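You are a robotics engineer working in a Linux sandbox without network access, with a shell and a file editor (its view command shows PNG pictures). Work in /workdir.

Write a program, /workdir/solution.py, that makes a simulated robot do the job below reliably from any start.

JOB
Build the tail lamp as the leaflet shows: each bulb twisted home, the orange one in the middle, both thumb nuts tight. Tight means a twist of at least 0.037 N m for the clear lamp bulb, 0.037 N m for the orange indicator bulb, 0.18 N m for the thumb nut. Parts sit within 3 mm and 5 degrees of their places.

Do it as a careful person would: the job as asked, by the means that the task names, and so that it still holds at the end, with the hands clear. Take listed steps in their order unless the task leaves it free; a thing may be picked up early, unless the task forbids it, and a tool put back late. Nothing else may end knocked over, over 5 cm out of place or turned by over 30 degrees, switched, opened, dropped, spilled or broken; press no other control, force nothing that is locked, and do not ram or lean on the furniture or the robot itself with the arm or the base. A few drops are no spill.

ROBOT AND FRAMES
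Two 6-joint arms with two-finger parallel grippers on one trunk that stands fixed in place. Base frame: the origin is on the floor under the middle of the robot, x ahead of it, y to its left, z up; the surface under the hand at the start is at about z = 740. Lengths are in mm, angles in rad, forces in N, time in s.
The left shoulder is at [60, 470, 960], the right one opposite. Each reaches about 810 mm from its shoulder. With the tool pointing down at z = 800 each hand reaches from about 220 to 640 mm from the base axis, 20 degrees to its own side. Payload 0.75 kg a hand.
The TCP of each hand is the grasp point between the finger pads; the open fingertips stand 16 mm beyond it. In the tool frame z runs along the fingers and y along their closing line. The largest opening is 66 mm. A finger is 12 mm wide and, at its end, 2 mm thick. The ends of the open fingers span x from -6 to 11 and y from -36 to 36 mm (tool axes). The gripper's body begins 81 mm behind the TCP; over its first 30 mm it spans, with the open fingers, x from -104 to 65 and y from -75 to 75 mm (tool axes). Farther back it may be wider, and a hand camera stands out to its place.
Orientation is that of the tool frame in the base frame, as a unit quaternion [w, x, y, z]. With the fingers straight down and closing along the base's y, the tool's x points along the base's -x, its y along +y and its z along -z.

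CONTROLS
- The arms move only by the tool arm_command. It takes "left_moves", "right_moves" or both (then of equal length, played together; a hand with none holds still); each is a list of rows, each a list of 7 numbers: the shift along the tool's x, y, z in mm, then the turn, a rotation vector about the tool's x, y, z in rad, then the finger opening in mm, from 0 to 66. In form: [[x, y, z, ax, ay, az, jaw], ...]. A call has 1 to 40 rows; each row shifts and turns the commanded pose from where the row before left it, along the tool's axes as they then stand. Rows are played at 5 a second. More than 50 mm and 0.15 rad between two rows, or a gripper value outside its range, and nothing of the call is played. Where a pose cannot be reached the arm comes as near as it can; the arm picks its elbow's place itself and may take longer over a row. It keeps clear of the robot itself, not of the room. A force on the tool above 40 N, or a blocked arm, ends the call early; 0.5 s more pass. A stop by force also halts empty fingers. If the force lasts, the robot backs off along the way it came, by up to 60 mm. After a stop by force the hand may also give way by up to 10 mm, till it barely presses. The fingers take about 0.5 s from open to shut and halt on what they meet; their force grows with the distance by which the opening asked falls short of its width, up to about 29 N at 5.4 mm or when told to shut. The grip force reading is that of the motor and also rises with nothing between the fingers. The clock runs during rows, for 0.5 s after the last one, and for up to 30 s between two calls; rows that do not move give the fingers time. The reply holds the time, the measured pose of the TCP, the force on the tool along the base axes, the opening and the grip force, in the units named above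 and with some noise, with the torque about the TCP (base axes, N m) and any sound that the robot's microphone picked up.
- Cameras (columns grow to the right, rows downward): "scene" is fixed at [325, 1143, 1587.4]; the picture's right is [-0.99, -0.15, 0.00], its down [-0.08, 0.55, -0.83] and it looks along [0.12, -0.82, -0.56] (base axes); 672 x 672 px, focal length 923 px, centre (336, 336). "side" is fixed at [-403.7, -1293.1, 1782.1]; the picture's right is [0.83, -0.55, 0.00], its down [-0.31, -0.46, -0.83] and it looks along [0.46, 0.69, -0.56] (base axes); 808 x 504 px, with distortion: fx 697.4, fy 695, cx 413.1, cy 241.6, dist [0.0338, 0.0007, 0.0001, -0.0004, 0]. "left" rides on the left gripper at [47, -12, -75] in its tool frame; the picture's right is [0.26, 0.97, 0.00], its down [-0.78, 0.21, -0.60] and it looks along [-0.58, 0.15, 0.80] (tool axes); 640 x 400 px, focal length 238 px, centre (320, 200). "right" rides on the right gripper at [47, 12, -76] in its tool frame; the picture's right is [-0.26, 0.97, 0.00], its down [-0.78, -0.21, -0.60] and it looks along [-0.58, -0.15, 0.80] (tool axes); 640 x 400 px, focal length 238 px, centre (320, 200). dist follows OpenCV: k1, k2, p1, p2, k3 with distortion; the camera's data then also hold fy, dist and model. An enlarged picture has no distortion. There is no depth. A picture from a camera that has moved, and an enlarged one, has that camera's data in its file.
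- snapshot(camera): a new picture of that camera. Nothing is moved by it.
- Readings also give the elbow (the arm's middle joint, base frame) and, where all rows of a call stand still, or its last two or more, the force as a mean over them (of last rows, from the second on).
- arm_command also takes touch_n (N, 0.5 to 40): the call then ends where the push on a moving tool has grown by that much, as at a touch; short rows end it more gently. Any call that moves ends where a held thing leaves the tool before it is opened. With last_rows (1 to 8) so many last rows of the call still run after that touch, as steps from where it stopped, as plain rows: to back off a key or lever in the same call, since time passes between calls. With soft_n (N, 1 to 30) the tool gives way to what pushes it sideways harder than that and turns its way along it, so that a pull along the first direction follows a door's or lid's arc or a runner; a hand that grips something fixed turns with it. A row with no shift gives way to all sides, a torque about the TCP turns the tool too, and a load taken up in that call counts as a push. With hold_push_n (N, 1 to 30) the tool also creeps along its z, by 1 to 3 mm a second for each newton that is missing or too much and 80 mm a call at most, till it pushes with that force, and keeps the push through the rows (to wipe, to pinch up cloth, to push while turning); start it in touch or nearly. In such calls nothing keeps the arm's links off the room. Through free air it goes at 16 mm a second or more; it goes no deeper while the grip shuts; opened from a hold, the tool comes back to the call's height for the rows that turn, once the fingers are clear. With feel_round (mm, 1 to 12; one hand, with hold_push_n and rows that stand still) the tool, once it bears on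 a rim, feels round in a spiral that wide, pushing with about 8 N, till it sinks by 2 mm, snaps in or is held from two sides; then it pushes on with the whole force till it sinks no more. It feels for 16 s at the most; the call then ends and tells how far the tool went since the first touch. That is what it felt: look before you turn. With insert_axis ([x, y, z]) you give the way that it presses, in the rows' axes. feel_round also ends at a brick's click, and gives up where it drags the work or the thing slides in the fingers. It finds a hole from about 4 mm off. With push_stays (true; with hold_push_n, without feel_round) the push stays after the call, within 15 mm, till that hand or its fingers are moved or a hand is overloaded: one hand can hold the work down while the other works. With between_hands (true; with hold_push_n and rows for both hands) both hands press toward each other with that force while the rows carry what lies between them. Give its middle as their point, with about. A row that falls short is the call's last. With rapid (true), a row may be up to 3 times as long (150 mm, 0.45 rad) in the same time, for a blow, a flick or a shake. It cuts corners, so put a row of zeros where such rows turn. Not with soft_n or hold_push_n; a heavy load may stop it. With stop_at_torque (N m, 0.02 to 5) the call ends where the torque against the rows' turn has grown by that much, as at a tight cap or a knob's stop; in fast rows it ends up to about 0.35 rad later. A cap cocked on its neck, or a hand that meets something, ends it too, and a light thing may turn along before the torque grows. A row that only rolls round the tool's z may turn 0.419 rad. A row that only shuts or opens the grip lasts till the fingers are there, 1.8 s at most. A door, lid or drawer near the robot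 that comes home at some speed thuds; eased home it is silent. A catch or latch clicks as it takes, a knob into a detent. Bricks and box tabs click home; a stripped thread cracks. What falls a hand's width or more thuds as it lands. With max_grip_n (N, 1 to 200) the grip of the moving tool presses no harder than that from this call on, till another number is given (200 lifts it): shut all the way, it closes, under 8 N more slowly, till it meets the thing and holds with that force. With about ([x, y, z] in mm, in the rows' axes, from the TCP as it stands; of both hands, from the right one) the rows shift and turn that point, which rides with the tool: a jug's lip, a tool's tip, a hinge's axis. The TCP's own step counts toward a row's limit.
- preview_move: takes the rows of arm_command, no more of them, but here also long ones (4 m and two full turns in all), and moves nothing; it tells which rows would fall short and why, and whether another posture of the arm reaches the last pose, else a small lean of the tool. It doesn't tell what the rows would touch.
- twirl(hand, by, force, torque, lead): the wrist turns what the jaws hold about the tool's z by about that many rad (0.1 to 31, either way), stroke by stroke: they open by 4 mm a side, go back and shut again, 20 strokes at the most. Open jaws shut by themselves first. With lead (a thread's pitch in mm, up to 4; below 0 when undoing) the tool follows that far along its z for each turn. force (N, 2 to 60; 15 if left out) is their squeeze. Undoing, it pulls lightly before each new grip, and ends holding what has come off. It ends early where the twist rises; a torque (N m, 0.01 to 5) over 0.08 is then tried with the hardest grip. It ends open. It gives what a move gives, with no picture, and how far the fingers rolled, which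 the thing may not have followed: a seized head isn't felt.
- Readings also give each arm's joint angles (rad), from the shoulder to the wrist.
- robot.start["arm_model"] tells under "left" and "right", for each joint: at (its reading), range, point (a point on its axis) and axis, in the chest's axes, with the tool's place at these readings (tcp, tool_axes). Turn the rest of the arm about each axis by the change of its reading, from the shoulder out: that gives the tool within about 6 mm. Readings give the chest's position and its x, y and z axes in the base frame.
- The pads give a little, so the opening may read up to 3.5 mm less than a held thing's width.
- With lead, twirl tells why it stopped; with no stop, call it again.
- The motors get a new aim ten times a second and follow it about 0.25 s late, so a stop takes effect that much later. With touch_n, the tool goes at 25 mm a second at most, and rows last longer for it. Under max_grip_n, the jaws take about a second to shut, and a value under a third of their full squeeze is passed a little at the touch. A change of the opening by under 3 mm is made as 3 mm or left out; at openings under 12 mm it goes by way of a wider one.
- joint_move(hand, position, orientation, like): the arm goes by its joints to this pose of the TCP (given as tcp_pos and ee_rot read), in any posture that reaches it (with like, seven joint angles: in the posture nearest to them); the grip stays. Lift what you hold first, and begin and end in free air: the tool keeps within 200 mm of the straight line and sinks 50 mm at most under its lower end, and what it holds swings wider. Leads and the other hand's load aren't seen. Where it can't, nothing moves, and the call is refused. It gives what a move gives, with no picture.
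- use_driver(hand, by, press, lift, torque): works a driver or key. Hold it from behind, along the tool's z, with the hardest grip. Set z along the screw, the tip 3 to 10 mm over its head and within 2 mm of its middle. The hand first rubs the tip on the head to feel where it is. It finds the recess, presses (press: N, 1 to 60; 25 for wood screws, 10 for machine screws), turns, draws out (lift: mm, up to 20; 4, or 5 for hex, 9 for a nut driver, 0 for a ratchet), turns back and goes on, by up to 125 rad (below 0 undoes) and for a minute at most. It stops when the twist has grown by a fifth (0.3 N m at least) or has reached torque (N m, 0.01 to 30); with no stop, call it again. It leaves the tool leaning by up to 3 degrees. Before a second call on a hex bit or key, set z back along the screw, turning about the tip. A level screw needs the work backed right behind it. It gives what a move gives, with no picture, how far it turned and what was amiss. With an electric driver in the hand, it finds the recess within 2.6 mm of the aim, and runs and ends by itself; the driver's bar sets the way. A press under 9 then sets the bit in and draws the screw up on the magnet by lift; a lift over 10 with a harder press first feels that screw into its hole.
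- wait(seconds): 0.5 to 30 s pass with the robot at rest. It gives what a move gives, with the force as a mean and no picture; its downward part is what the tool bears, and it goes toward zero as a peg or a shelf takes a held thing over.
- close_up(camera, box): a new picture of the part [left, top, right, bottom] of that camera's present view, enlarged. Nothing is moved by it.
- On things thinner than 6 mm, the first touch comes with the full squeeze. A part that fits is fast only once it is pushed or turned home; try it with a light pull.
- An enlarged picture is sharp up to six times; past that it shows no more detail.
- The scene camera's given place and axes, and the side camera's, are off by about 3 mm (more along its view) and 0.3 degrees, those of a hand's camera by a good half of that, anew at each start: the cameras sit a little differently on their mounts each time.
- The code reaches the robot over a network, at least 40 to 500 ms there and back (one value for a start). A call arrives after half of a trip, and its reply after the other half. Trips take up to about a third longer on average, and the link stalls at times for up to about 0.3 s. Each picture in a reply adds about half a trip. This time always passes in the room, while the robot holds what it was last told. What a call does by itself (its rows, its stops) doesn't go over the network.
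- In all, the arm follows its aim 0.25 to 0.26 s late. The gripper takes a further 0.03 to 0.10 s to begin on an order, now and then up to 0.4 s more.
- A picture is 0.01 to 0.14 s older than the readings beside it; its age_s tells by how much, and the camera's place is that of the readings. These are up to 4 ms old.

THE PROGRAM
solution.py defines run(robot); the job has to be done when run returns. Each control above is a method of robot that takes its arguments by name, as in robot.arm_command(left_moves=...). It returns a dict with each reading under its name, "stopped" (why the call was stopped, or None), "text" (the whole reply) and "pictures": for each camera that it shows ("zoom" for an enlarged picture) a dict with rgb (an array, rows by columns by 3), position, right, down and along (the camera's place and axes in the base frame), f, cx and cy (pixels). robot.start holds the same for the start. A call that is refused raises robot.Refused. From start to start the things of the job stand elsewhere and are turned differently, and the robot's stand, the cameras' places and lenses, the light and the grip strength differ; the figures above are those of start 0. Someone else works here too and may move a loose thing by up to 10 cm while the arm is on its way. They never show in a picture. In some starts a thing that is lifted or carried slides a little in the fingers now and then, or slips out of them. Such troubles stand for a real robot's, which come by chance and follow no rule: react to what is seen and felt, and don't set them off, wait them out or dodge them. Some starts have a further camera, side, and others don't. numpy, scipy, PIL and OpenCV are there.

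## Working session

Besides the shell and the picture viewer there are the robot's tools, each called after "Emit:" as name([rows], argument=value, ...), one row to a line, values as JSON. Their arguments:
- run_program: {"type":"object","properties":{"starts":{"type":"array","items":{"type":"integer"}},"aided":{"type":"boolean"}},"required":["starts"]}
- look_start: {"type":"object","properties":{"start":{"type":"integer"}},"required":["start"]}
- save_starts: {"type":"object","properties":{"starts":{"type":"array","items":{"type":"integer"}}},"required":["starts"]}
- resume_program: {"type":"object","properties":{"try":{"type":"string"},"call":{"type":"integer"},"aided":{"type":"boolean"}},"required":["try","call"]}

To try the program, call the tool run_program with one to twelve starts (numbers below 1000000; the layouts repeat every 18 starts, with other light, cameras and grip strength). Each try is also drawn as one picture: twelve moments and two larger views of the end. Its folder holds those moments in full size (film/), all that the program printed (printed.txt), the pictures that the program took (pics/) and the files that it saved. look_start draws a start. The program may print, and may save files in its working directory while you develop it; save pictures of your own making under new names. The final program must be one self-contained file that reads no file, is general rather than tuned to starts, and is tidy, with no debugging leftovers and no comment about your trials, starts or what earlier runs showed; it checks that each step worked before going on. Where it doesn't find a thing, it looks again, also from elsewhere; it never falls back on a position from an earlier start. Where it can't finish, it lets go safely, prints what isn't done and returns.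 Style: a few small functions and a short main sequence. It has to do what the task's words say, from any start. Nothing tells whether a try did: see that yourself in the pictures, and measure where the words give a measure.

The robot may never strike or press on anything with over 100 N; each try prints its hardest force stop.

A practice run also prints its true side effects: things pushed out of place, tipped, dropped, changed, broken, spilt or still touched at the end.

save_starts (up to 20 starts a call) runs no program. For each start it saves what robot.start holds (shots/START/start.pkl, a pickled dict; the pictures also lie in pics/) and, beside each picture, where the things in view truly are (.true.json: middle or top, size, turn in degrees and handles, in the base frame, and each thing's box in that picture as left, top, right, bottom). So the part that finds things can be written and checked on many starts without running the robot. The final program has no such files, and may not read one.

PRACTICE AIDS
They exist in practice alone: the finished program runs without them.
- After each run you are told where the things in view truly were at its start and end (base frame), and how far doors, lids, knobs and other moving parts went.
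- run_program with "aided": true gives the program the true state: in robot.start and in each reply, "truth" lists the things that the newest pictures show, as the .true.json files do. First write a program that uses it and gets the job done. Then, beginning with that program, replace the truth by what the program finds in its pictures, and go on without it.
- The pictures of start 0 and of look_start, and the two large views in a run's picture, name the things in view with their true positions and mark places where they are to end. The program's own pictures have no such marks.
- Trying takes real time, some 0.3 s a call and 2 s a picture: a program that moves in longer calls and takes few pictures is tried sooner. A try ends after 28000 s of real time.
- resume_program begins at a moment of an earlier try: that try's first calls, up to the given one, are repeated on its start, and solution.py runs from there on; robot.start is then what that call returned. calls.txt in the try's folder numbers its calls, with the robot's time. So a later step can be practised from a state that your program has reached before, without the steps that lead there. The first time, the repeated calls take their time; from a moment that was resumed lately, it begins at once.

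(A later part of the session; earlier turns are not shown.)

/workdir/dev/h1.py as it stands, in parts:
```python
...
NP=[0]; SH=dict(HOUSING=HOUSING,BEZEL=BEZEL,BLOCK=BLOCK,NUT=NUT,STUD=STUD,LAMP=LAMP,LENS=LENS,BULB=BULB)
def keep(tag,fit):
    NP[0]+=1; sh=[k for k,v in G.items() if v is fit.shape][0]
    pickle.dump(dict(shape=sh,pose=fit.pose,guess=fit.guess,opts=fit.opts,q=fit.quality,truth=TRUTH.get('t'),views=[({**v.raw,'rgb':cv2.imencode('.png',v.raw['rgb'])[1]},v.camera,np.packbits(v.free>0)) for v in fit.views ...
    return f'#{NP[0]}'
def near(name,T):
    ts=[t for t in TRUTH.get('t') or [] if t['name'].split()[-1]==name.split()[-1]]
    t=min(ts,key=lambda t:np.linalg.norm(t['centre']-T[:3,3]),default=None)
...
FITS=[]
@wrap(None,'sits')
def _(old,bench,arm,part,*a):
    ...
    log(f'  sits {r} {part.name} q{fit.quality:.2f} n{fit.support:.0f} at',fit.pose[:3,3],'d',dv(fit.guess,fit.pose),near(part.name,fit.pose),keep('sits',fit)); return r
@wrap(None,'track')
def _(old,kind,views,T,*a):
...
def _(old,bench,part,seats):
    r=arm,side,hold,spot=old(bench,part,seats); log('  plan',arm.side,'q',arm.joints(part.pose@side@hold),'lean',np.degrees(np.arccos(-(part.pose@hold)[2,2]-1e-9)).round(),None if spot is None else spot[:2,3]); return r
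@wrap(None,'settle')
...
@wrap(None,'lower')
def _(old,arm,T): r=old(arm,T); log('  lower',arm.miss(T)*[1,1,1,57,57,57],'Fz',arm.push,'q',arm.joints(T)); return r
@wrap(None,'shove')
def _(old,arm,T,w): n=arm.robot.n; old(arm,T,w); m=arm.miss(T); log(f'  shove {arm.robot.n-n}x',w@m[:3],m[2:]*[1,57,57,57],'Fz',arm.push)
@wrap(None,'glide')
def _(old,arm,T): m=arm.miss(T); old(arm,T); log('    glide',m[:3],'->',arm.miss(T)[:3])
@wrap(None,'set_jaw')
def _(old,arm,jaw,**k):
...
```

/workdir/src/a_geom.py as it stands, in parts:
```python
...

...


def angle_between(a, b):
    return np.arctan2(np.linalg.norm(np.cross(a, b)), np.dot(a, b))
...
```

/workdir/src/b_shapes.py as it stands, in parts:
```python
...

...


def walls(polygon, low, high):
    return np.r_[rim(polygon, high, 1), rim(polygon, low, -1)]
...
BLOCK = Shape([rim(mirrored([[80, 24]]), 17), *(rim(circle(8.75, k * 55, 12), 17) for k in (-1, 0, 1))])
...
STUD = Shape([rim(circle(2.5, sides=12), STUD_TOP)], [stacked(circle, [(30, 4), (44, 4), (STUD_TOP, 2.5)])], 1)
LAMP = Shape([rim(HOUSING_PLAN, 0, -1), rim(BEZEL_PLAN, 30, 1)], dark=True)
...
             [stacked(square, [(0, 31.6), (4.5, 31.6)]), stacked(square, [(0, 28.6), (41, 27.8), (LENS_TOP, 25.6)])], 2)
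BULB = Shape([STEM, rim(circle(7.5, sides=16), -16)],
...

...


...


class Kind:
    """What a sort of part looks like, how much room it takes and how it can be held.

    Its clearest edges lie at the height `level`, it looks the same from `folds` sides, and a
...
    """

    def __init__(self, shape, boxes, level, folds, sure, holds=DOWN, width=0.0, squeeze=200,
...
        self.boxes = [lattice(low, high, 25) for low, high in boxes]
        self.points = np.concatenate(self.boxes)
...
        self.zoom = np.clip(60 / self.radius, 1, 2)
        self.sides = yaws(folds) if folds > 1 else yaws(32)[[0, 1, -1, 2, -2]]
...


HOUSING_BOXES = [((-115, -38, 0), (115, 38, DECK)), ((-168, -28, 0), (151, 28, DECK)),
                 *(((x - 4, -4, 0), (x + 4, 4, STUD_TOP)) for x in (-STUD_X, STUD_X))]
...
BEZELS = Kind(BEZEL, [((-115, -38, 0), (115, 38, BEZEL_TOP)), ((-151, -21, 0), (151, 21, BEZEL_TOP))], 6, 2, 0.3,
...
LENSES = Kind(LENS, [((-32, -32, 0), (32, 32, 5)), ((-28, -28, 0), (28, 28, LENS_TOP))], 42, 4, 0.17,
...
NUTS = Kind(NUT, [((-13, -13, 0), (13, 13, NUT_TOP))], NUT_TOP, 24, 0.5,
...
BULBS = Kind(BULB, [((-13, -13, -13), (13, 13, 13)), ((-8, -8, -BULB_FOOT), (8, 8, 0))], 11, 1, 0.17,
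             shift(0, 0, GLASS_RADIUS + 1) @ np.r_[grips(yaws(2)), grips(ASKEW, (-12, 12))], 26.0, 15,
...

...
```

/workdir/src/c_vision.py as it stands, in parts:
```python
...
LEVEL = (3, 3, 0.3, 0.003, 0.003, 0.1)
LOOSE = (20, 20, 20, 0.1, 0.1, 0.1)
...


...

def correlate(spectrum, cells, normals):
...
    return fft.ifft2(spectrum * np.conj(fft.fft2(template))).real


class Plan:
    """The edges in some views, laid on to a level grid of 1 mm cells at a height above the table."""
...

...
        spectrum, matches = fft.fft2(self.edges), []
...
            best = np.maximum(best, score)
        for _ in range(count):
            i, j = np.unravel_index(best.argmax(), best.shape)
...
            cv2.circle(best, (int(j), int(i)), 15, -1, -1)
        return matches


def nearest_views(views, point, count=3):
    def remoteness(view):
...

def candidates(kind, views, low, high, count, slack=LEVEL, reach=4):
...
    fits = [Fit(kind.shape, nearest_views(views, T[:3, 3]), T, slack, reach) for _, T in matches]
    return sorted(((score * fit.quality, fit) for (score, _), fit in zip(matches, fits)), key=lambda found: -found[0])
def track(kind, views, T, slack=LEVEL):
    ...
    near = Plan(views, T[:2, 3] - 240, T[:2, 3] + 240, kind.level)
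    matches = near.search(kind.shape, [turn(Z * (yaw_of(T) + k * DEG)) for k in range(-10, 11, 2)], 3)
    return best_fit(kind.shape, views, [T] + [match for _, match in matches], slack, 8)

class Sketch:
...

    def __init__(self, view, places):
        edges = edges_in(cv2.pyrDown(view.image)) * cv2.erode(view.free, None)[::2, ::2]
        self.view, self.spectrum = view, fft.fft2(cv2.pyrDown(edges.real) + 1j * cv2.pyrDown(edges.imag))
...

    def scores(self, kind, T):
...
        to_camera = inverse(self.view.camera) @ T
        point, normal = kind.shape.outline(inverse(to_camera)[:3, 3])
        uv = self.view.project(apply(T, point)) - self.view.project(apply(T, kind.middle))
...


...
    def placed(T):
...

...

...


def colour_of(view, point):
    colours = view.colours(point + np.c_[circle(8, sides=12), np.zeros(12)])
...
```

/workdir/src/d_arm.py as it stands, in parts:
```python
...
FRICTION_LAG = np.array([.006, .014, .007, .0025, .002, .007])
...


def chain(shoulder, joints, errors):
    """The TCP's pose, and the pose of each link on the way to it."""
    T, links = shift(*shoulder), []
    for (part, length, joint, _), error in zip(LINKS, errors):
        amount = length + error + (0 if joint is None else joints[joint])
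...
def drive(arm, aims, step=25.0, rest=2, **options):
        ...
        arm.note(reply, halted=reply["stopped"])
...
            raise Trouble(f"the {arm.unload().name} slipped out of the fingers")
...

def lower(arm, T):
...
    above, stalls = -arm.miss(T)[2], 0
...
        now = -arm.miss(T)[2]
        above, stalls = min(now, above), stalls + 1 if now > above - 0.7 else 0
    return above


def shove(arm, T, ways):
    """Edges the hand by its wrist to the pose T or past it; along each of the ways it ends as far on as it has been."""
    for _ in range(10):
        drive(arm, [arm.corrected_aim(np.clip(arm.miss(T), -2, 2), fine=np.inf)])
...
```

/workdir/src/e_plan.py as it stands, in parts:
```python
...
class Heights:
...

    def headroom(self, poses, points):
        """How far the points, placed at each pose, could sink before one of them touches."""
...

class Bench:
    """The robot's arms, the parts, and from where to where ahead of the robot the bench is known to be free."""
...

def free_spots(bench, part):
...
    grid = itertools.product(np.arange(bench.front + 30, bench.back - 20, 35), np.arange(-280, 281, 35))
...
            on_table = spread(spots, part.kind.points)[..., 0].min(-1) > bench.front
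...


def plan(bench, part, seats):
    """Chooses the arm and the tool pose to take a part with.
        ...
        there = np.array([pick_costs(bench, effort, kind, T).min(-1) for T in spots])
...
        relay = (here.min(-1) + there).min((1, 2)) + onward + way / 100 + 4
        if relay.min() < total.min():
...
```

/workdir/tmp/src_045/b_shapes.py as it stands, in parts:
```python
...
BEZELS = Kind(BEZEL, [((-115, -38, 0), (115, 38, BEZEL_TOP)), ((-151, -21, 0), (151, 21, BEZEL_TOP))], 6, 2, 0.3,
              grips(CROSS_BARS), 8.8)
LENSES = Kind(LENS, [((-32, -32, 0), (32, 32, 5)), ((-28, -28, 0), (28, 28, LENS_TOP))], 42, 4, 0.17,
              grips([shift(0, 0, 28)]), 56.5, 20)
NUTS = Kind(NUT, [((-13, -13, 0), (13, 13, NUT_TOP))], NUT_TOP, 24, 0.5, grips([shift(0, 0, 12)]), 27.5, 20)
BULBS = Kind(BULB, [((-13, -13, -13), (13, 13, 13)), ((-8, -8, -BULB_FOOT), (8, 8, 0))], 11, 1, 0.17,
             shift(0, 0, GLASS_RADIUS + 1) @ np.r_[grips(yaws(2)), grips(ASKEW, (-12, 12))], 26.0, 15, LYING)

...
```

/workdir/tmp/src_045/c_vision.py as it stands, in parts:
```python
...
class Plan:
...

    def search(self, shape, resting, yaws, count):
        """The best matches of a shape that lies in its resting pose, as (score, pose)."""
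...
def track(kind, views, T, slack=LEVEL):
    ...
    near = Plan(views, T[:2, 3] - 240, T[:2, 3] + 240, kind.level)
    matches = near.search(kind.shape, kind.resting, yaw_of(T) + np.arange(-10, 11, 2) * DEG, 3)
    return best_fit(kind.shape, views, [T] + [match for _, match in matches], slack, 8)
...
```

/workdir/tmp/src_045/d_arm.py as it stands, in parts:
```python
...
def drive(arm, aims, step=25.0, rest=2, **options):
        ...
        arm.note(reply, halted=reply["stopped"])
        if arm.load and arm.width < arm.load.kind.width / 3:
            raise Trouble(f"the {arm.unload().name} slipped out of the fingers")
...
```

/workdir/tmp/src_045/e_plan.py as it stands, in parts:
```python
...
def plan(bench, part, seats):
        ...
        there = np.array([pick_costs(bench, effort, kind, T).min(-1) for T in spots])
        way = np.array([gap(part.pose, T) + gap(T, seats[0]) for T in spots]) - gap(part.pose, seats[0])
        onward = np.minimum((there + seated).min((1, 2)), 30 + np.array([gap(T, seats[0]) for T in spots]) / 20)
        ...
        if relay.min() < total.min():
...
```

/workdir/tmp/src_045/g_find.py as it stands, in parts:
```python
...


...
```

```bash
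cd /workdir && cp -r src tmp/src_045 && python3 - <<'E'
import sys; sys.path.insert(0,'tmp')
from ed import sub
sub('src/b_shapes.py',
'''def walls(polygon''','''def marking(polygon, z, facing, step=4.0):
    """Edge samples along a line on a level face, which show from the side that it faces."""
    return rim(polygon, z, facing, step) * [[1], [1], [0], [1]]


def walls(polygon''',
('NUT = Shape(','STUD = Shape'),'''NUT = Shape([marking(circle(r, sides=18), z, facing) for r, z, facing in ((4.2, NUT_TOP, 1), (4.6, 0, -1), (8.5, 0, -1))],
            [stacked(circle, [(5, 13.7), (NUT_TOP, 13.7)]), stacked(circle, [(0, 8.5), (6, 8.5)])])
''',
('LENS = Shape(','             [stacked(square'),'''LENS = Shape([marking(square(25.6), LENS_TOP, 1, 3), marking(square(26.6), 0, -1, 3),
              *(marking(circle(r, sides=int(1.5 * r) + 4), 44.4, 1, 9) for r in RINGS)],
''',
('class Kind:','HOUSING_BOXES'),'''def grips_all_round(height, upturned):
    """Grips from above and from the sides at one height of a part, and from below at another."""
    return grips([shift(0, 0, upturned if k == 2 else height) @ turn(Y * k * np.pi / 2) for k in range(4)])


def tilted(shape, *tilts):
    """Poses in which a shape touches the table, tilted by so many degrees."""
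    turns = [turn(Y * tilt * DEG) for tilt in tilts]
    return [shift(0, 0, -apply(T, np.concatenate(shape.solids))[:, 2].min()) @ T for T in turns]


class Kind:
    """What a sort of part looks like, how much room it takes and how it can be held.

    Its clearest edges lie at the height `level`, it looks the same from `folds` sides, and a
    match that scores over `sure` is taken to be it. It can be put down in any of its `rests`, of
    which the first is the usual one. A fall may turn it about its own axes by up to `tumble`.
    """

    def __init__(self, shape, boxes, level, folds, sure, holds=DOWN, width=0.0, squeeze=200,
                 rests=(np.eye(4),), tumble=(0, 0, 0)):
        self.shape, self.level, self.folds, self.sure = shape, level, folds, sure
        self.holds, self.width, self.squeeze = inverse(rests[0]) @ holds, width, squeeze
        self.rests, self.tumble = rests, np.array(tumble)
        self.boxes = [lattice(low, high, 25) for low, high in boxes]
        self.points = np.concatenate(self.boxes)
        self.middle, self.size = self.points.mean(0), np.ptp(self.points, axis=0)
        self.radius = np.linalg.norm(apply(rests[0], self.points)[:, :2], axis=1).max()
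        self.zoom = np.clip(60 / self.radius, 1, 2)
        self.sides = yaws(folds) if folds > 1 else yaws(32)[[0, 1, -1, 2, -2]]
        count = max(int(1.4 * self.radius), 80)
        self.postures = yaws(count)[:count // folds + 1] @ rests[0]


''',
"grips(CROSS_BARS), 8.8)","grips(CROSS_BARS), 8.8, tumble=(1.7, 0.35, 0))",
"grips([shift(0, 0, 28)]), 56.5, 20)","grips_all_round(28, 16), 56.5, 20, tilted(LENS, 0, 30, 105), (3, 3, 0))",
"0.5, grips([shift(0, 0, 12)]), 27.5, 20)","""0.5,
            grips_all_round(12, 4), 27.5, 20, tilted(NUT, 0, 25, 97), (0, 4.5, 0))
NUTS.postures = np.r_[NUTS.postures, yaws(32) @ NUTS.rests[-1]]""",
"26.0, 15, LYING)","26.0, 15,\n             [LYING], (0, 2.5, 0))")
sub('src/a_geom.py','def angle_between','''def tilt_of(T):
    return np.arccos(np.clip(T[..., 2, 2], -1, 1))


def angle_between''')
sub('src/c_vision.py',
'class Plan:','''def correlate(spectrum, cells, normals):
    """How well an outline agrees with some edges, given by their spectrum, when it is shifted to each cell."""
    template = np.zeros_like(spectrum)
    np.add.at(template, tuple((np.round(cells).astype(int) % spectrum.shape).T), (unit(normals) @ (1, 1j)) ** 2)
    return fft.ifft2(spectrum * np.conj(fft.fft2(template))).real


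class Plan:''',
('    def search(self, shape, resting','def nearest_views'),'''    def search(self, shape, postures, count):
        """The best matches of a shape that lies in one of some postures, as (score, pose)."""
        spectrum, matches = fft.fft2(self.edges), []
        best, which = np.zeros(spectrum.shape, np.float32), np.zeros(spectrum.shape, np.int16)
        for k, T in enumerate(postures):
            point, normal = shape.outline(apply(inverse(T), Z * 1e5))
            score = correlate(spectrum, apply(T, point)[:, :2], normal @ T[:2, :3].T) / len(point)
            which[score > best] = k
            best = np.maximum(best, score)
        for _ in range(count):
            i, j = np.unravel_index(best.argmax(), best.shape)
            matches.append((float(best[i, j]), flat(*(self.low + (i, j)), 0) @ postures[which[i, j]]))
            cv2.circle(best, (int(j), int(i)), 15, -1, -1)
        return matches


''',
('def candidates(','    fits = [Fit(kind.shape, nearest'),'''def candidates(kind, views, low, high, count, slack=LEVEL, reach=4):
    """Places within a box on the table where a kind of part may lie, as (score, fit), the likeliest first."""
    matches = Plan(views, low, high, kind.level).search(kind.shape, kind.postures, count)
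''',
"near.search(kind.shape, kind.resting, yaw_of(T) + np.arange(-10, 11, 2) * DEG, 3)","near.search(kind.shape, [turn(Z * (yaw_of(T) + k * DEG)) for k in range(-10, 11, 2)], 3)",
'def colour_of(','''class Sketch:
    """The edges in a view at a quarter of its size, and the cells in which some places show."""

    def __init__(self, view, places):
        edges = edges_in(cv2.pyrDown(view.image)) * cv2.erode(view.free, None)[::2, ::2]
        self.view, self.spectrum = view, fft.fft2(cv2.pyrDown(edges.real) + 1j * cv2.pyrDown(edges.imag))
        self.cells = np.ravel_multi_index(np.round(view.project(places).T[::-1] / 4).astype(int), self.spectrum.shape, "clip")

    def scores(self, kind, T):
        """How well a part, turned as at T, agrees with the edges when its middle is at each of the places."""
        to_camera = inverse(self.view.camera) @ T
        point, normal = kind.shape.outline(inverse(to_camera)[:3, 3])
        uv = self.view.project(apply(T, point)) - self.view.project(apply(T, kind.middle))
        return correlate(self.spectrum, uv[:, ::-1] / 4, normal @ to_camera[[1, 0], :3].T).take(self.cells) / len(uv) ** 0.5


def tumbled_fits(kind, views, places, chance):
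    """Fits of a part that may lie any way up, with its middle at one of some places; the likeliest first."""
    def placed(T):
        score = sum(sketch.scores(kind, T) for sketch in sketches)
        return score.max(), shift(*places[score.argmax()] - apply(T, kind.middle)) @ T

    def best(poses, count):
        return [T for _, T in sorted(map(placed, poses), key=lambda found: -found[0])[:count]]

    sketches, nudge = [Sketch(view, places) for view in views], 8 / np.sqrt(kind.size @ kind.size - kind.size ** 2)
    nudge[2] *= kind.tumble[0] > 0
    poses = [shift(*chance.choice(places)) @ turn(Z * chance.uniform(0, 2 * np.pi))
             @ turn(kind.tumble * chance.uniform(-X, 1) * chance.random()) for _ in range(1500)]
    for count, tries in ((100, 3), (40, 6), (20, 8)):
        poses = [best([T, *(T @ about(kind.middle, turn(chance.normal(0, nudge))) for _ in range(tries))], 1)[0]
                 for T in best(poses, count)]
    return sorted((Fit(kind.shape, views, T, FREE) for T in poses), key=lambda fit: -fit.support * fit.quality)


def colour_of(''',
'LOOSE = (20, 20, 20, 0.1, 0.1, 0.1)\n','LOOSE = (20, 20, 20, 0.1, 0.1, 0.1)\nFREE = (10, 10, 10, 0.3, 0.3, 0.3)\n')
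sub('src/d_arm.py',
'if arm.load and arm.width < arm.load.kind.width / 3:','if arm.load and (arm.width < arm.load.kind.width / 3 or "left the tool" in str(reply["stopped"])):',
('def lower(','def shove'),'''def lower(arm, T):
    """Goes down toward the pose T in small steps, feeling about where it stalls. Tells how far above T it ends."""
    above, stalls = -arm.miss(T)[2], 0
    while above > 0.5 and stalls < (len(FEELING) if above > 2.5 else 4) and arm.push < 22:
        miss = arm.miss(shift(*FEELING[stalls], 0) @ T)
        drive(arm, [arm.corrected_aim(np.maximum(miss, [-9, -9, -3 if arm.push < 8 else -0.5, -1, -1, -1]))])
        now = -arm.miss(T)[2]
        above, stalls = min(now, above), stalls + 1 if now > above - 0.7 else 0
    return above


''',
'\n\n\ndef chain(','\nFEELING = np.r_[np.zeros((4, 2)), circle(1.3, sides=7)]\n\n\ndef chain(')
sub('src/e_plan.py',
('def free_spots(','def plan('),'''def free_spots(bench, part):
    """Poses on the table, among the other parts, where a part can be put down, no more tilted than it is."""
    heights, found = bench.heights(22, part), []
    grid = itertools.product(np.arange(bench.front + 30, bench.back - 20, 35), np.arange(-280, 281, 35))
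    places = np.concatenate([flat(x, y, 0) @ yaws(12) for x, y in grid])
    for rest in part.kind.rests:
        if not found or tilt_of(rest) < tilt_of(part.pose) + 0.3:
            spots = bench.chance.permutation(places) @ rest
            on_table = spread(spots, part.kind.points)[..., 0].min(-1) > bench.front
            found.append(spots[on_table & (heights.headroom(spots, part.kind.points) > -4)][:180])
    return np.concatenate(found)


''',
"        onward = np.minimum((there + seated).min((1, 2)), 30 + np.array([gap(T, seats[0]) for T in spots]) / 20)\n",
"        onward = np.minimum((there + seated).min((1, 2)), 30 + remaining / 20 + 10 * tilt_of(spots))\n",
"        way = np.array([gap(part.pose, T) + gap(T, seats[0]) for T in spots]) - gap(part.pose, seats[0])\n",
"        remaining = np.array([gap(T, seats[0]) for T in spots])\n        way = np.array([gap(part.pose, T) for T in spots]) + remaining - gap(part.pose, seats[0])\n")
E
```

```text
(no output)
```

```bash
cd /workdir && python3 - <<'E'
import sys; sys.path.insert(0,'tmp')
from ed import sub
sub('src/g_find.py',
('def identify(','def masked('),'''def identify(bench, part, T):
    """Takes a close look at a place, and notes the pose of any missing part like this one that lies there."""
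    kind = part.kind
    points, span = apply(T, kind.points), 1.5 * kind.radius + 35
    points[:, 2] = TABLE + kind.level
    view = look_at(bench, bench.nearest_arm(T[:3, 3]), points, 145 + kind.radius / 2, np.clip(80 / kind.radius, 1, 1.6))
    for score, fit in candidates(kind, [view], T[:2, 3] - span, T[:2, 3] + span, 3):
        colour = colour_of(view, np.r_[fit.pose[:2, 3], TABLE + kind.level])
        wanted = [other for other in bench.missing() if other.kind is kind and other.colour in (None, colour)]
        if wanted and score > kind.sure and vacant(bench, kind, fit.pose):
            wanted[0].pose = fit.pose


def side_views(bench, arm, points, distance, zoom, count):
    """Whole and enlarged views of some points from several sides."""
    whole, close = [], []
    for _ in range(count):
        whole.append(look_at(bench, arm, points, distance, unlike=whole))
        close.append(arm.look(points.mean(0), zoom))
    return whole, close


def identify_fallen(bench, part, T):
    """Looks round a place for a part that may lie any way up, on the table or on other parts."""
    kind, (x, y, _) = part.kind, apply(T, part.kind.middle)
    points = np.minimum(apply(T, kind.points), (np.inf, np.inf, TABLE + 35))
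    views = side_views(bench, bench.nearest_arm(T[:3, 3]), points, 210 + kind.radius / 4, kind.zoom, 3)[1]
    under = Heights([other for other in bench.parts if other.pose is not None and other.kind is not BULBS], 0)
    places = np.mgrid[x - 80:x + 80:2.5, y - 80:y + 80:2.5, TABLE + 4:TABLE + 90:2.5].reshape(3, -1).T
    fit = tumbled_fits(kind, views, places[places[:, 2] > under.at(places) - 2], bench.chance)[0]
    middle, colours = apply(fit.pose, kind.middle), [colour_of(view, fit.pose[:3, 3]) for view in views]
    if fit.quality > 0.5 and middle[2] > under.at(middle) - 3 and part.colour in (None, *colours):
        part.pose = fit.pose


''',
('def search(','def survey('),'''def search(bench, views, look_closely=identify):
    """Looks closely wherever the views seem to show a missing part."""
    for part in bench.missing():
        known = [other for other in bench.parts if other.pose is not None]
        if part not in known:
            for score, fit in candidates(part.kind, masked(views, known), (140, -680), (740, 680), 30)[:8]:
                if score > part.kind.sure / 7 and part.pose is None and vacant(bench, part.kind, fit.pose):
                    look_closely(bench, part, fit.pose)


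def locate(bench, part):
    """Looks for a part where it was last seen, then round that place, then all over the bench."""
    last, part.pose = part.pose, None
    look_closely = identify_fallen if bench.variety and part.kind.tumble.any() else identify
    if last is not None:
        look_closely(bench, part, last)
    if last is not None and part.pose is None:
        places = np.clip(last[:2, 3] + circle(70, sides=6), (200, -600), (680, 600))
        search(bench, [look_at(bench, bench.nearest_arm(last[:3, 3]), [(x, y, TABLE)], 240) for x, y in places], look_closely)
    if part.pose is None:
        search(bench, sweep(bench, 5), look_closely)
    if part.pose is None:
        part.pose = last
        raise Trouble(f"the {part.name} is nowhere to be seen")


''')
sub('src/e_plan.py',
('    def headroom(','class Bench'),'''    def at(self, points):
        cells = np.clip((points[..., :2] - MAP_LOW) / CELL + 0.5, 0, MAP_CELLS - 1).astype(int)
        return self.map[cells[..., 0], cells[..., 1]]

    def headroom(self, poses, points):
        """How far the points, placed at each pose, could sink before one of them touches."""
        placed = spread(poses, points)
        return (placed[..., 2] - self.at(placed)).min(-1)


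''')
sub('src/g_find.py',"bench.heights(4).headroom(flat(*T[:2, 3], 0), np.zeros((1, 3))) > -1","bench.heights(4).at(T[:3, 3]) < TABLE + 1")
sub('src/h_steps.py',
('    guesses = [shift(0, 0, -slid)','    part.pose = seen(part, best_fit(part.kind.shape, [view], guesses, IN_HAND'),'''    guesses = [shift(0, 0, -down) @ arm.tcp @ shift(aside, 0, 0) @ about(PAD[:3, 3], turn(Y * swung)) @ arm.in_hand
               for down in (0, 5, 10, 15) for aside in (0, -6, 6) for swung in (0, -0.2, 0.2)]
''',
"    if abs(arm.width - part.kind.width) > 4:","    if not -4 < arm.width - part.kind.width < 8:",
('    for _ in range(5):\n        locate','    raise Trouble(f"no grip'),'''    for _ in range(5):
        arm, side, hold, spot = plan(bench, part, bench.housing.pose @ seats)
        part.pose = part.pose @ side
        pick(bench, arm, part, hold)
        if spot is None:
            return arm
        put_down(bench, arm, spot[None])
        locate(bench, part)
''',
('def sits(','    lamp = track'),'''def at_home(bench, part, proud):
    """Tells whether the part is level at its home, or stands proud of it by so much."""
    home = bench.housing.pose @ shift(0, 0, proud) @ part.home
    return gap(part.pose, home) < 4.5 and np.abs(apply(part.pose - home, part.kind.boxes[0])[:, 2]).max() < 2.7 + proud / 3


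def sits(bench, arm, part, proud=0.0):
    """Looks from two sides whether the part is at its home."""
    kind, part.pose = part.kind, bench.housing.pose @ shift(0, 0, proud) @ part.home
    whole, close = side_views(bench, arm, apply(part.pose, kind.points), 170 + kind.radius / 3, kind.zoom ** 1.5, 2)
''',
('    guesses = [home, shift(0, 0, 4) @ home','# -----'),'''    guesses = [home, shift(0, 0, 4) @ home, *(home @ T for T in ON_THE_RIM if kind is LENSES)]
    part.pose = seen(part, best_fit(kind.shape, close, guesses, (4, 4, 4, 0.1, 0.1, 0.05), 3))
    return at_home(bench, part, proud)


''',
'''    arm, seat = bring(bench, bezel, shift(0, 0, 64) @ yaws(2))
''','''    bench.housing.kind = HOUSINGS
    arm, seat = bring(bench, bezel, shift(0, 0, 64) @ yaws(2))
''',
"> 3.5:\n        raise Trouble(\"the nut does","> 6:\n        raise Trouble(\"the nut does",
('    home = bench.housing.pose @ part.home\n    there','        raise Trouble(f"the {part.name} does not sit'),'''    locate(bench, part)
    if not (at_home(bench, part, proud) or sits(bench, put(bench, part), part, proud)):
''',
('def stroke(','def centred'),'''def stroke(arm, part, pull, angles, enough):
    """Grips a part, presses it down, turns it and rolls back open. Tells the greatest torque on the way."""
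    grip(arm, part, 200 if part.kind is NUTS else 25)
    glide(arm, shift(*pull, -1.5) @ arm.tcp)
    before, peak = part.turned, 0.0
    for angle in angles:
        if peak < enough:
            part.turned += angle
            peak = max(peak, roll(arm, angle))
    set_jaw(arm, KNOB_JAW)
    relax(arm)
    roll(arm, before - part.turned)
    return peak


''',
('def screw(','def tighten'),'''def screw(arm, part, start, length):
    """Turns a part until it has withstood the twist under two grips.

    The long strokes also draw the housing back to where it was. Near home the strokes are short, with the
    part in the middle of the pads, as slipping fingers creep off.
    """
    idle = np.median([roll(arm, 0.125) for _ in range(5)])
    roll(arm, -0.625)
    free_run, firm, enough = (37.0, 0.2, 0.3) if part.kind is NUTS else (1.1, 0.17, 0.17)
    limit, anchor, stuck = max(free_run, part.turned) + 9, part.pose[:2, 3], []
    while sum(stuck[-3:]) < 2:
        if part.turned > limit:
            raise Trouble(f"the {part.name} turns without getting tight")
        start, left = centred(arm, part, start), free_run - part.turned
        if left > 0.3:
            settle(arm, start, 1, 2)
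            peak = stroke(arm, part, np.clip(anchor - part.pose[:2, 3], -2, 2), [min(left, length)], idle + enough)
        else:
            settle(arm, start @ shift(-2.5, 0, 0), 1, 2)
            peak = stroke(arm, part, (0, 0), [0.125] * 4, idle + enough)
        stuck.append(peak > idle + firm)


''')
sub('src/i_main.py','range(6)','range(10)')
E
dev/mk.sh; cat tmp/reg.py
```

```text
from fv import *
import collections
R=collections.defaultdict(list)
for f in files(sys.argv[1]):
    d=ld(f); g=Fit(d.S,d.views,d.guess,*d.opts[0],**d.opts[1]); R[os.path.basename(f)[5:-3]+str(len(d.views))].append((d.q,g.quality,np.linalg.norm(dv(d.pose,g.pose)[:3])))
for k,v in sorted(R.items()): v=np.array(v); print(k.ljust(22),len(v),'old %.2f %.2f new %.2f %.2f moved %.1f %.1f'%(v[:,0].min(),v[:,0].mean(),v[:,1].min(),v[:,1].mean(),np.median(v[:,2]),v[:,2].max()))
```

```bash
cd /workdir && python3 - <<'E'
import sys; sys.path.insert(0,'tmp')
from ed import sub
sub('src/g_find.py',
('def identify_fallen(','def masked('),'''def room_for(bench, part, T):
    """Places near the pose T where the middle of a part can be: over its home, or clear of the other parts."""
    (x, y, _), home = apply(T, part.kind.middle), apply(bench.housing.pose @ part.home, part.kind.middle)
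    places = np.mgrid[x - 80:x + 80:2.5, y - 80:y + 80:2.5, TABLE + 4:TABLE + 90:2.5].reshape(3, -1).T
    solid = [other for other in bench.parts if other.pose is not None and (other.kind, part.kind) != (BULBS, LENSES)]
    return np.r_[places[places[:, 2] > Heights(solid, 0).at(places) - 2], home + np.outer(np.arange(0, 35, 2.5), Z)]


def identify_fallen(bench, part, T):
    """Looks round a place for a part that may lie any way up, on the table or on other parts."""
    kind, places = part.kind, room_for(bench, part, T)
    points = np.minimum(apply(T, kind.points), (np.inf, np.inf, TABLE + 35))
    views = side_views(bench, bench.nearest_arm(T[:3, 3]), points, 210 + kind.radius / 4, kind.zoom, 3)[1]
    fit = tumbled_fit(kind, views, T, places, bench.chance)
    possible = np.linalg.norm(places - apply(fit.pose, kind.middle), axis=1).min() < 5
    if fit.quality > 0.5 and possible and part.colour in (None, *(colour_of(view, fit.pose[:3, 3]) for view in views)):
        part.pose = fit.pose


''',
('    if last is not None:\n        look_closely','    if part.pose is None:\n        search(bench, sweep'),'''    for x, y in [(0, 0), *circle(80, sides=6)]:
        if last is not None and part.pose is None:
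            look_closely(bench, part, shift(x, y, 0) @ last)
''')
sub('src/c_vision.py',
('def tumbled_fits(','    def placed'),'''def tumbled_fit(kind, views, guess, places, chance):
    """The best fit of a part that lies as guessed, or any way up with its middle at one of some places."""
''',
'return sorted((Fit(kind.shape, views, T, FREE) for T in poses), key=lambda fit: -fit.support * fit.quality)','return max((Fit(kind.shape, views, T, FREE) for T in [guess, *poses]), key=lambda fit: fit.support * fit.quality)')
sub('dev/h1.py',
("@wrap(None,'sits')","@wrap(None,'track')"),'''@wrap(None,'at_home')
def _(old,bench,part,proud):
    r=old(bench,part,proud); H=bench.housing.pose@shift(0,0,proud)@part.home
    if gap(H,part.pose)<20: log(f'  home {r}',(part.pose-H)[:3,3],f't{tilt_of(part.pose)/DEG:.0f}')
    return r
LASTFIT=[None]
@wrap(None,'tumbled_fit')
def _(old,*a): LASTFIT[0]=old(*a); return LASTFIT[0]
@wrap(None,'identify_fallen')
def _(old,bench,part,T):
    extra=dict(T=T,parts=[p.pose for p in bench.parts],k=bench.parts.index(part)); old(bench,part,T); fit=LASTFIT[0]; LASTFIT[0]=None
    log(f'  fallen {part.name} {part.pose is not None} q{fit.quality:.2f} n{fit.support:.0f} at',apply(fit.pose,part.kind.middle),f't{tilt_of(fit.pose)/DEG:.0f}',near(part.name,fit.pose),keep('fallen',fit,extra))
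''',
"def keep(tag,fit):","def keep(tag,fit,extra={}):","pickle.dump(dict(shape=sh,","pickle.dump(dict(**extra,shape=sh,",
"if t['name'].split()[-1]==name.split()[-1]]","if all(w in t['name'] for w in name.split())]",
"None if spot is None else spot[:2,3]","None if spot is None else np.r_[spot[:2,3],tilt_of(spot)/DEG]",
"def _(old,arm,T): r=old(arm,T); log('  lower',","def _(old,arm,T): n=arm.robot.n; r=old(arm,T); log(f'  lower {arm.robot.n-n}x',",
("@wrap(None,'glide')","@wrap(None,'set_jaw')"),"")
open('dev/drop.py','w').write('''

# ---- dev: lets go of parts on the way, to practise the recovery
DROPS=G.get('DROPS',dict(lens=1,bezel=2,nut=2,bulb=0)); DONE={}; RNG=np.random.default_rng(G.get('SEED'))
@wrap(None,'drive')
def _(old,arm,aims,*a,**k):
    part=arm.load
    if part and sys._getframe(2).f_code.co_name=='travel' and sys._getframe(3).f_code.co_name=='bring' and DONE.get(part,0)<DROPS[part.name.split()[-1]]:
        DONE[part]=DONE.get(part,0)+1; aims=list(aims); n=RNG.integers(1,len(aims)-1); keepaim=arm.aim
        rows=[r for T in aims[:n] for r in arm.rows_to(T,30)]; arm.jaw=min(arm.width+10,66); rows+=arm.rows_to(aims[n],30)[:2]
        for f in range(0,len(rows),40): arm.note(arm.robot.arm_command(**{arm.side+'_moves':rows[f:f+40]}),True)
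        arm.unload(); old(arm,[]); arm.jaw=0; raise Trouble(f'TEST DROP at {part.pose[:3,3]}')
    return old(arm,aims,*a,**k)
@wrap(None,'tighten')
def _(old,bench,part):
    if part.name in G.get('TIGHTEN',()): old(bench,part)
''')
E
dev/mk.sh dev/h1.py dev/drop.py; cd tmp; python3 reg.py '045_start8[7]*/f*[TS]' ; cat lay.py
```

```text
cand_LENS1             16 old 0.76 0.84 new 0.76 0.84 moved 0.0 0.0
cand_NUT1              7 old 0.93 0.94 new 0.93 0.94 moved 0.0 0.0
centred_NUT1           28 old 0.72 0.78 new 0.72 0.78 moved 0.0 0.0
pick_LENS1             12 old 0.07 0.73 new 0.07 0.73 moved 0.0 0.0
pick_NUT1              5 old 0.61 0.86 new 0.61 0.86 moved 0.0 0.0
refit_load_LENS1       18 old 0.31 0.69 new 0.31 0.69 moved 0.0 0.0
refit_load_NUT1        10 old 0.60 0.86 new 0.76 0.88 moved 0.0 1.3
sits_LENS2             8 old 0.39 0.50 new 0.39 0.50 moved 0.0 0.0
sits_NUT2              4 old 0.92 0.94 new 0.92 0.94 moved 0.0 0.0
import sys,pickle,json,glob,time; sys.path[:0]=['/workdir/dev','/workdir/tmp']
from lib import *
np.set_printoptions(precision=0,suppress=True,linewidth=200)
KINDS=dict(housing=HOUSINGS,block=BLOCKS,bezel=BEZELS,lens=LENSES,nut=NUTS,bulb=BULBS)
class R: pass
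def layout(k,rng=None):
    r=R(); r.start=pickle.load(open(f'/workdir/shots/{k}/start.pkl','rb')); b=Bench(r); b.parts=[]
    for f in glob.glob(f'/workdir/shots/{k}/pics/*.true.json'):
        d=json.load(open(f)); d=d if isinstance(d,list) else d.get('things',d)
        for t in d:
            kk=KINDS.get(t['name'].split()[-1]); T=flat(*t['centre'][:2],t['yaw']*DEG if kk is not BULBS or rng is None else rng.uniform(0,7))
            if kk and not any(gap(p.pose,T)<15 for p in b.parts): b.parts.append(Part(t['name'],kk)); b.parts[-1].pose=T@shift(8.5*(kk is HOUSINGS)+11*(kk is BULBS),0,0)@kk.resting
    b.housing=[p for p in b.parts if p.kind is HOUSINGS][0]
    ahead=np.concatenate([apply(p.pose,p.kind.points)[:,0] for p in b.parts]); b.front,b.back=ahead.min(),max(ahead.max(),b.back)
    return b
def lean(T): return np.degrees(np.arccos(-T[2,2]-1e-9))
if __name__=='__main__':
  rng=np.random.default_rng(int(sys.argv[1])) if sys.argv[1:] else None
  for k in range(18):
    b=layout(k,rng); H=b.housing.pose; s=f'{k:2d} '; t0=time.time(); sg=np.sign(H[1,0])
    for p in sorted(b.parts,key=lambda p:p.name.split()[-1]):
        same=sorted([q for q in b.parts if q.name==p.name],key=lambda q:q.pose[1,3]); e=(2*same.index(p)-1)*sg
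        if p.kind is BULBS: seats=shift(0 if 'orange' in p.name else e*PITCH,0,42)@yaws(24)
        elif p.kind is LENSES: seats=shift(dict(r=-1,o=0,c=1)[p.name[0]]*PITCH,0,16)@yaws(2)
        elif p.kind is NUTS: seats=shift(e*STUD_X,0,44)@yaws(24)
        elif p.kind is BEZELS: seats=shift(0,0,56)@yaws(2)
        else: continue
        s+=p.name.split()[-1][:2]+':'; P0=p.pose
        try:
            for i in range(4):
                arm,side,hold,spot=plan(b,p,H@seats); s+=arm.side[0].upper()+f'{lean(p.pose@hold):.0f}'
                if spot is None: break
                p.pose=spot
        except Trouble: s+='FAIL'
        s+=' '; p.pose=P0
    print(s,round(time.time()-t0,1))
```

```bash
cd /workdir/tmp && sed -i 's/kk.resting/kk.rests[0]/' lay.py && cat > q7.py <<'E'
from st import *
b=state('045_814676',5); p=b.all(BULBS)[2]
print(p.pose[:3,3],'axis',p.pose[:3,2]*10,'front/back',b.front,b.back)
for q in b.parts: print(q.name,q.pose[:3,3],round(yaw_of(q.pose)/DEG))
e=Effort(b,p); k=p.kind
for arm in b.arms:
    P=(p.pose@k.sides@k.holds[:,None])
    st=np.maximum(arm.strain(P),arm.strain(shift(0,0,60)@P)); hr=e.close.headroom(P,arm.bulk(40)); x,_,z=spread(P,np.r_[GRIPPER_BODY,JAW_ROOM]).T; tb=(b.back-x+(z-TABLE)/2).min(0).T
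    print(arm.side,'finite',np.isfinite(st).sum(),'free',(np.isfinite(st)&(hr>-2)).sum(),(np.isfinite(st)&(hr>-2)&(tb>-2)).sum())
here=pick_costs(b,e,k,p.pose); print(here.min(-1))
seats=b.housing.pose@shift(0,0,1.5)@p.home@yaws(24); print(seat_costs(b,e,k,seats).min(-1))
sp=free_spots(b,p); print(len(sp))
E
python3 q7.py; grep -v glide ../runs/045_start814676/log.txt | grep -B3 -A3 -m2 "no hand can" | cut -c1-150
```

```text
[783.5 -27.8 753.2] axis [-8.5 -4.9  1.7] front/back 285.6827077149577 818.5433532642076
housing [429.4 113.  740.3] -90
bezel [621.8  51.4 739.6] 94
bulb block [ 449.1 -142.7  739.5] 90
nut [527.9  41.  739.9] 11
nut [ 301.3 -165.3  740. ] 13
red lens [501.3 371.9 739.3] 6
orange lens [415.3 371.9 739.4] 0
clear lens [643.6 267.8 739.7] 14
clear bulb [430.  180.8 780.3] -90
orange bulb [429.7 113.  779.6] -90
clear bulb [783.5 -27.8 753.2] -150
left finite 0 free 0 0
right finite 0 free 0 0
[[inf inf inf inf inf inf inf inf inf inf inf inf inf inf inf inf inf inf inf inf inf inf inf inf inf inf inf inf inf inf inf inf inf inf inf inf inf inf inf inf inf inf inf inf inf inf inf inf]
 [inf inf inf inf inf inf inf inf inf inf inf inf inf inf inf inf inf inf inf inf inf inf inf inf inf inf inf inf inf inf inf inf inf inf inf inf inf inf inf inf inf inf inf inf inf inf inf inf]]
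[[inf inf inf inf inf inf inf 8.1 5.1 2.6 1.8 1.5 1.1 1.4 1.8 2.5 inf inf inf inf inf inf inf inf inf inf inf inf inf 7.  inf 8.1 inf inf inf inf inf inf inf inf inf inf inf inf inf inf inf inf]
 [inf inf inf inf inf inf inf 8.8 5.5 3.1 2.4 2.1 1.8 2.  2.3 3.1 inf inf inf inf inf inf inf inf inf inf inf inf inf 8.4 inf 7.7 inf inf inf inf inf inf inf inf inf inf inf inf inf inf inf inf]]
180
   858   sits True orange bulb q0.63 n122 at [429.7 113.1 779.6] d [-0.1  0.2 -4.7 -1.  -0.3  0.1] true [429. 116. 770.] y158 t0 #42
   861 == 5 mount clear bulb (call 353) 221MB
   875   cand BULBS [803.5  26.3] 0.25/0.52 0.24/0.50 0.13/0.31 #43
   875 !! mount, clear bulb: no hand can get at the clear bulb
   888   cand HOUSINGS [429.4 113.3] 0.75/0.97 0.34/0.59 0.30/0.60 #44
   902   cand BULBS [801.5  20.7] 0.27/0.57 0.25/0.53 0.21/0.49 #45
   902 !! mount, clear bulb: no hand can get at the clear bulb
   916   cand HOUSINGS [429.9 113.1] 0.64/0.95 0.30/0.61 0.28/0.55 #46
   929   cand BULBS [785.1 -12.6] 0.26/0.57 0.24/0.51 0.11/0.28 #47
   929 !! mount, clear bulb: no hand can get at the clear bulb
```

```bash
cd /workdir; grep cand runs/045_start814676/log.txt | head -14 | cut -c1-90; python3 - <<'E'
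import sys; sys.path.insert(0,'tmp')
from fv import *
import collections
R=collections.defaultdict(list)
for f in files('04[35]_*/*cand*'):
    d=D(pickle.load(open(f,'rb')))
    ts=[t for t in d.truth or [] if t['name'].split()[-1]==d.shape.lower()]
    if d.shape in('HOUSING','LAMP'): continue
    ok=any(np.linalg.norm(t['centre'][:2]-d.pose[:2,3])<25 for t in ts)
    R[d.shape,ok].append(d.q)
for k,v in sorted(R.items()): v=np.sort(v)*100; print(k,len(v),v[:10].round() if k[1] else v[::-1][:12].round())
E
python3 tmp/fv.py 3 400 045_814676:43 045_734978:93 045_734978:96
```

```text
    14   cand HOUSINGS [427.1 113.9] 0.73/0.92 0.33/0.59 0.33/0.62 #1
   295   cand BEZELS [621.8  51.4] 0.48/0.80 0.16/0.48 0.16/0.42 #2
   318   cand BLOCKS [ 449.1 -142.7] 0.92/0.95 0.35/0.60 0.30/0.57 #3
   324   cand NUTS [ 301.3 -165.3] 0.92/0.94 0.09/0.40 0.08/0.31 #4
   342   cand NUTS [527.9  41. ] 0.90/0.94 0.02/0.12 0.02/0.06 #5
   351   cand LENSES [501.3 371.9] 0.53/0.88 0.10/0.55 0.08/0.34 #6
   358   cand LENSES [415.3 371.9] 0.54/0.84 0.07/0.37 0.06/0.37 #7
   374   cand LENSES [643.6 267.8] 0.49/0.86 0.03/0.23 0.03/0.20 #8
   395   cand BULBS [ 319.  -253.9] 0.39/0.61 0.13/0.38 0.10/0.33 #9
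   409   cand BULBS [314.4 118.2] 0.30/0.62 0.09/0.24 0.04/0.15 #10
   419   cand BULBS [789.6 -10.3] 0.18/0.48 0.16/0.39 0.13/0.40 #11
   437   cand BULBS [ 660.3 -614. ] 0.14/0.38 0.13/0.36 0.10/0.26 #12
   444   cand BULBS [798.3  -0.7] 0.16/0.38 0.15/0.37 0.09/0.23 #13
   450   cand BULBS [ 749.  -583.8] 0.12/0.34 0.12/0.32 0.11/0.32 #14
('BEZEL', False) 13 [52. 49. 46. 43. 42. 41. 40. 35. 34. 33. 32. 29.]
('BEZEL', True) 51 [73. 73. 76. 76. 77. 77. 78. 78. 78. 80.]
('BLOCK', True) 16 [81. 90. 91. 92. 92. 93. 93. 93. 93. 93.]
('BULB', False) 11 [59. 58. 57. 57. 54. 52. 52. 48. 38. 38. 34.]
('BULB', True) 105 [46. 48. 49. 53. 53. 54. 55. 55. 55. 55.]
('LENS', False) 1 [12.]
('LENS', True) 92 [59. 62. 65. 65. 68. 68. 70. 70. 71. 71.]
('NUT', False) 40 [67. 66. 64. 62. 60. 60. 59. 54. 53. 52. 52. 51.]
('NUT', True) 66 [10. 36. 37. 38. 39. 42. 66. 82. 88. 91.]
```

View /workdir/tmp/a.png

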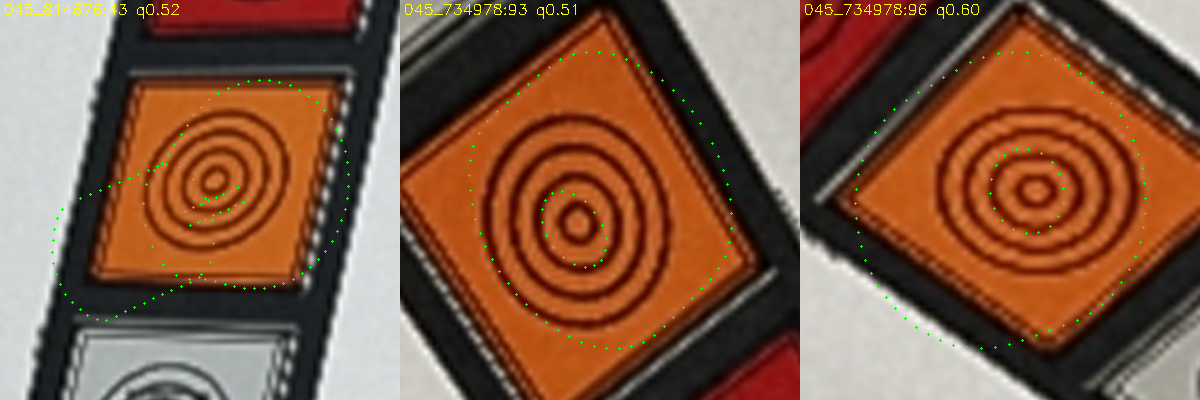

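```bash
cd /workdir && cat > tmp/q8.py <<'E'
from fv import *
import collections
K=dict(LENS=LENSES,NUT=NUTS,BULB=BULBS,BEZEL=BEZELS,BLOCK=BLOCKS,HOUSING=HOUSINGS,LAMP=LAMPS)
R=collections.defaultdict(list)
for f in files('04[35]_*/*cand*'):
    d=ld(f); kind=K[d.shape]
    if d.id.endswith(':1'): continue
    ts=[t for t in d.truth or [] if t['name'].split()[-1]==d.shape.lower().replace('lamp','housing')]
    span=1.5*kind.radius+35; P=Plan(d.views,d.pose[:2,3]-span,d.pose[:2,3]+span,kind.level)
    s,T=P.search(kind.shape,kind.postures,1)[0]; fit=Fit(kind.shape,d.views,T)
    ok=any(np.linalg.norm(t['centre'][:2]-fit.pose[:2,3])<25 for t in ts)
    i,j=np.round(T[:2,3]-P.low).astype(int).clip(0,len(P.edges)-1)
    n=int(2*kind.radius+20)
    R[d.shape,ok].append((s,cv2.blur(np.abs(P.edges),(n,n))[i,j],fit.quality))
for k,v in sorted(R.items()):
    v=np.array(v); a=np.sort(v[:,0]*v[:,2])*100; b=np.sort((v[:,0]-v[:,1])*v[:,2])*100
    if not k[1]: a,b=a[::-1],b[::-1]
    print(k,len(v),'dens',np.percentile(v[:,1]*100,[5,50,95]).round(),'old',a[:7].round(),'new',b[:7].round())
E
cd tmp; python3 q8.py
```

```text
('BEZEL', False) 13 dens [10. 15. 20.] old [17. 12. 11. 11. 11. 10. 10.] new [7. 6. 6. 6. 5. 5. 5.]
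('BEZEL', True) 51 dens [ 9. 11. 12.] old [31. 35. 37. 37. 39. 46. 46.] new [23. 27. 28. 29. 29. 38. 38.]
('BLOCK', True) 16 dens [15. 16. 18.] old [67. 70. 75. 80. 81. 81. 81.] new [53. 57. 58. 63. 66. 66. 67.]
('BULB', False) 11 dens [31. 40. 44.] old [31. 30. 27. 26. 25. 25. 24.] new [6. 5. 4. 4. 3. 2. 2.]
('BULB', True) 105 dens [23. 26. 32.] old [24. 25. 26. 28. 29. 30. 30.] new [ 9. 10. 11. 12. 12. 12. 12.]
('HOUSING', True) 63 dens [ 9. 11. 13.] old [10. 10. 11. 11. 16. 17. 17.] new [ 7.  7.  8.  8. 11. 12. 12.]
('LAMP', False) 1 dens [9. 9. 9.] old [9.] new [7.]
('LAMP', True) 35 dens [10. 11. 12.] old [20. 29. 32. 33. 34. 34. 37.] new [14. 22. 25. 27. 27. 28. 29.]
('LENS', False) 1 dens [10. 10. 10.] old [2.] new [0.]
('LENS', True) 92 dens [27. 32. 37.] old [24. 25. 26. 28. 29. 30. 34.] new [ 9. 10. 10. 11. 11. 12. 12.]
('NUT', False) 41 dens [29. 43. 65.] old [50. 45. 44. 44. 43. 42. 42.] new [33. 30. 29. 29. 28. 24. 11.]
('NUT', True) 65 dens [28. 32. 38.] old [24. 35. 37. 38. 41. 67. 79.] new [10. 12. 13. 16. 18. 41. 45.]
```

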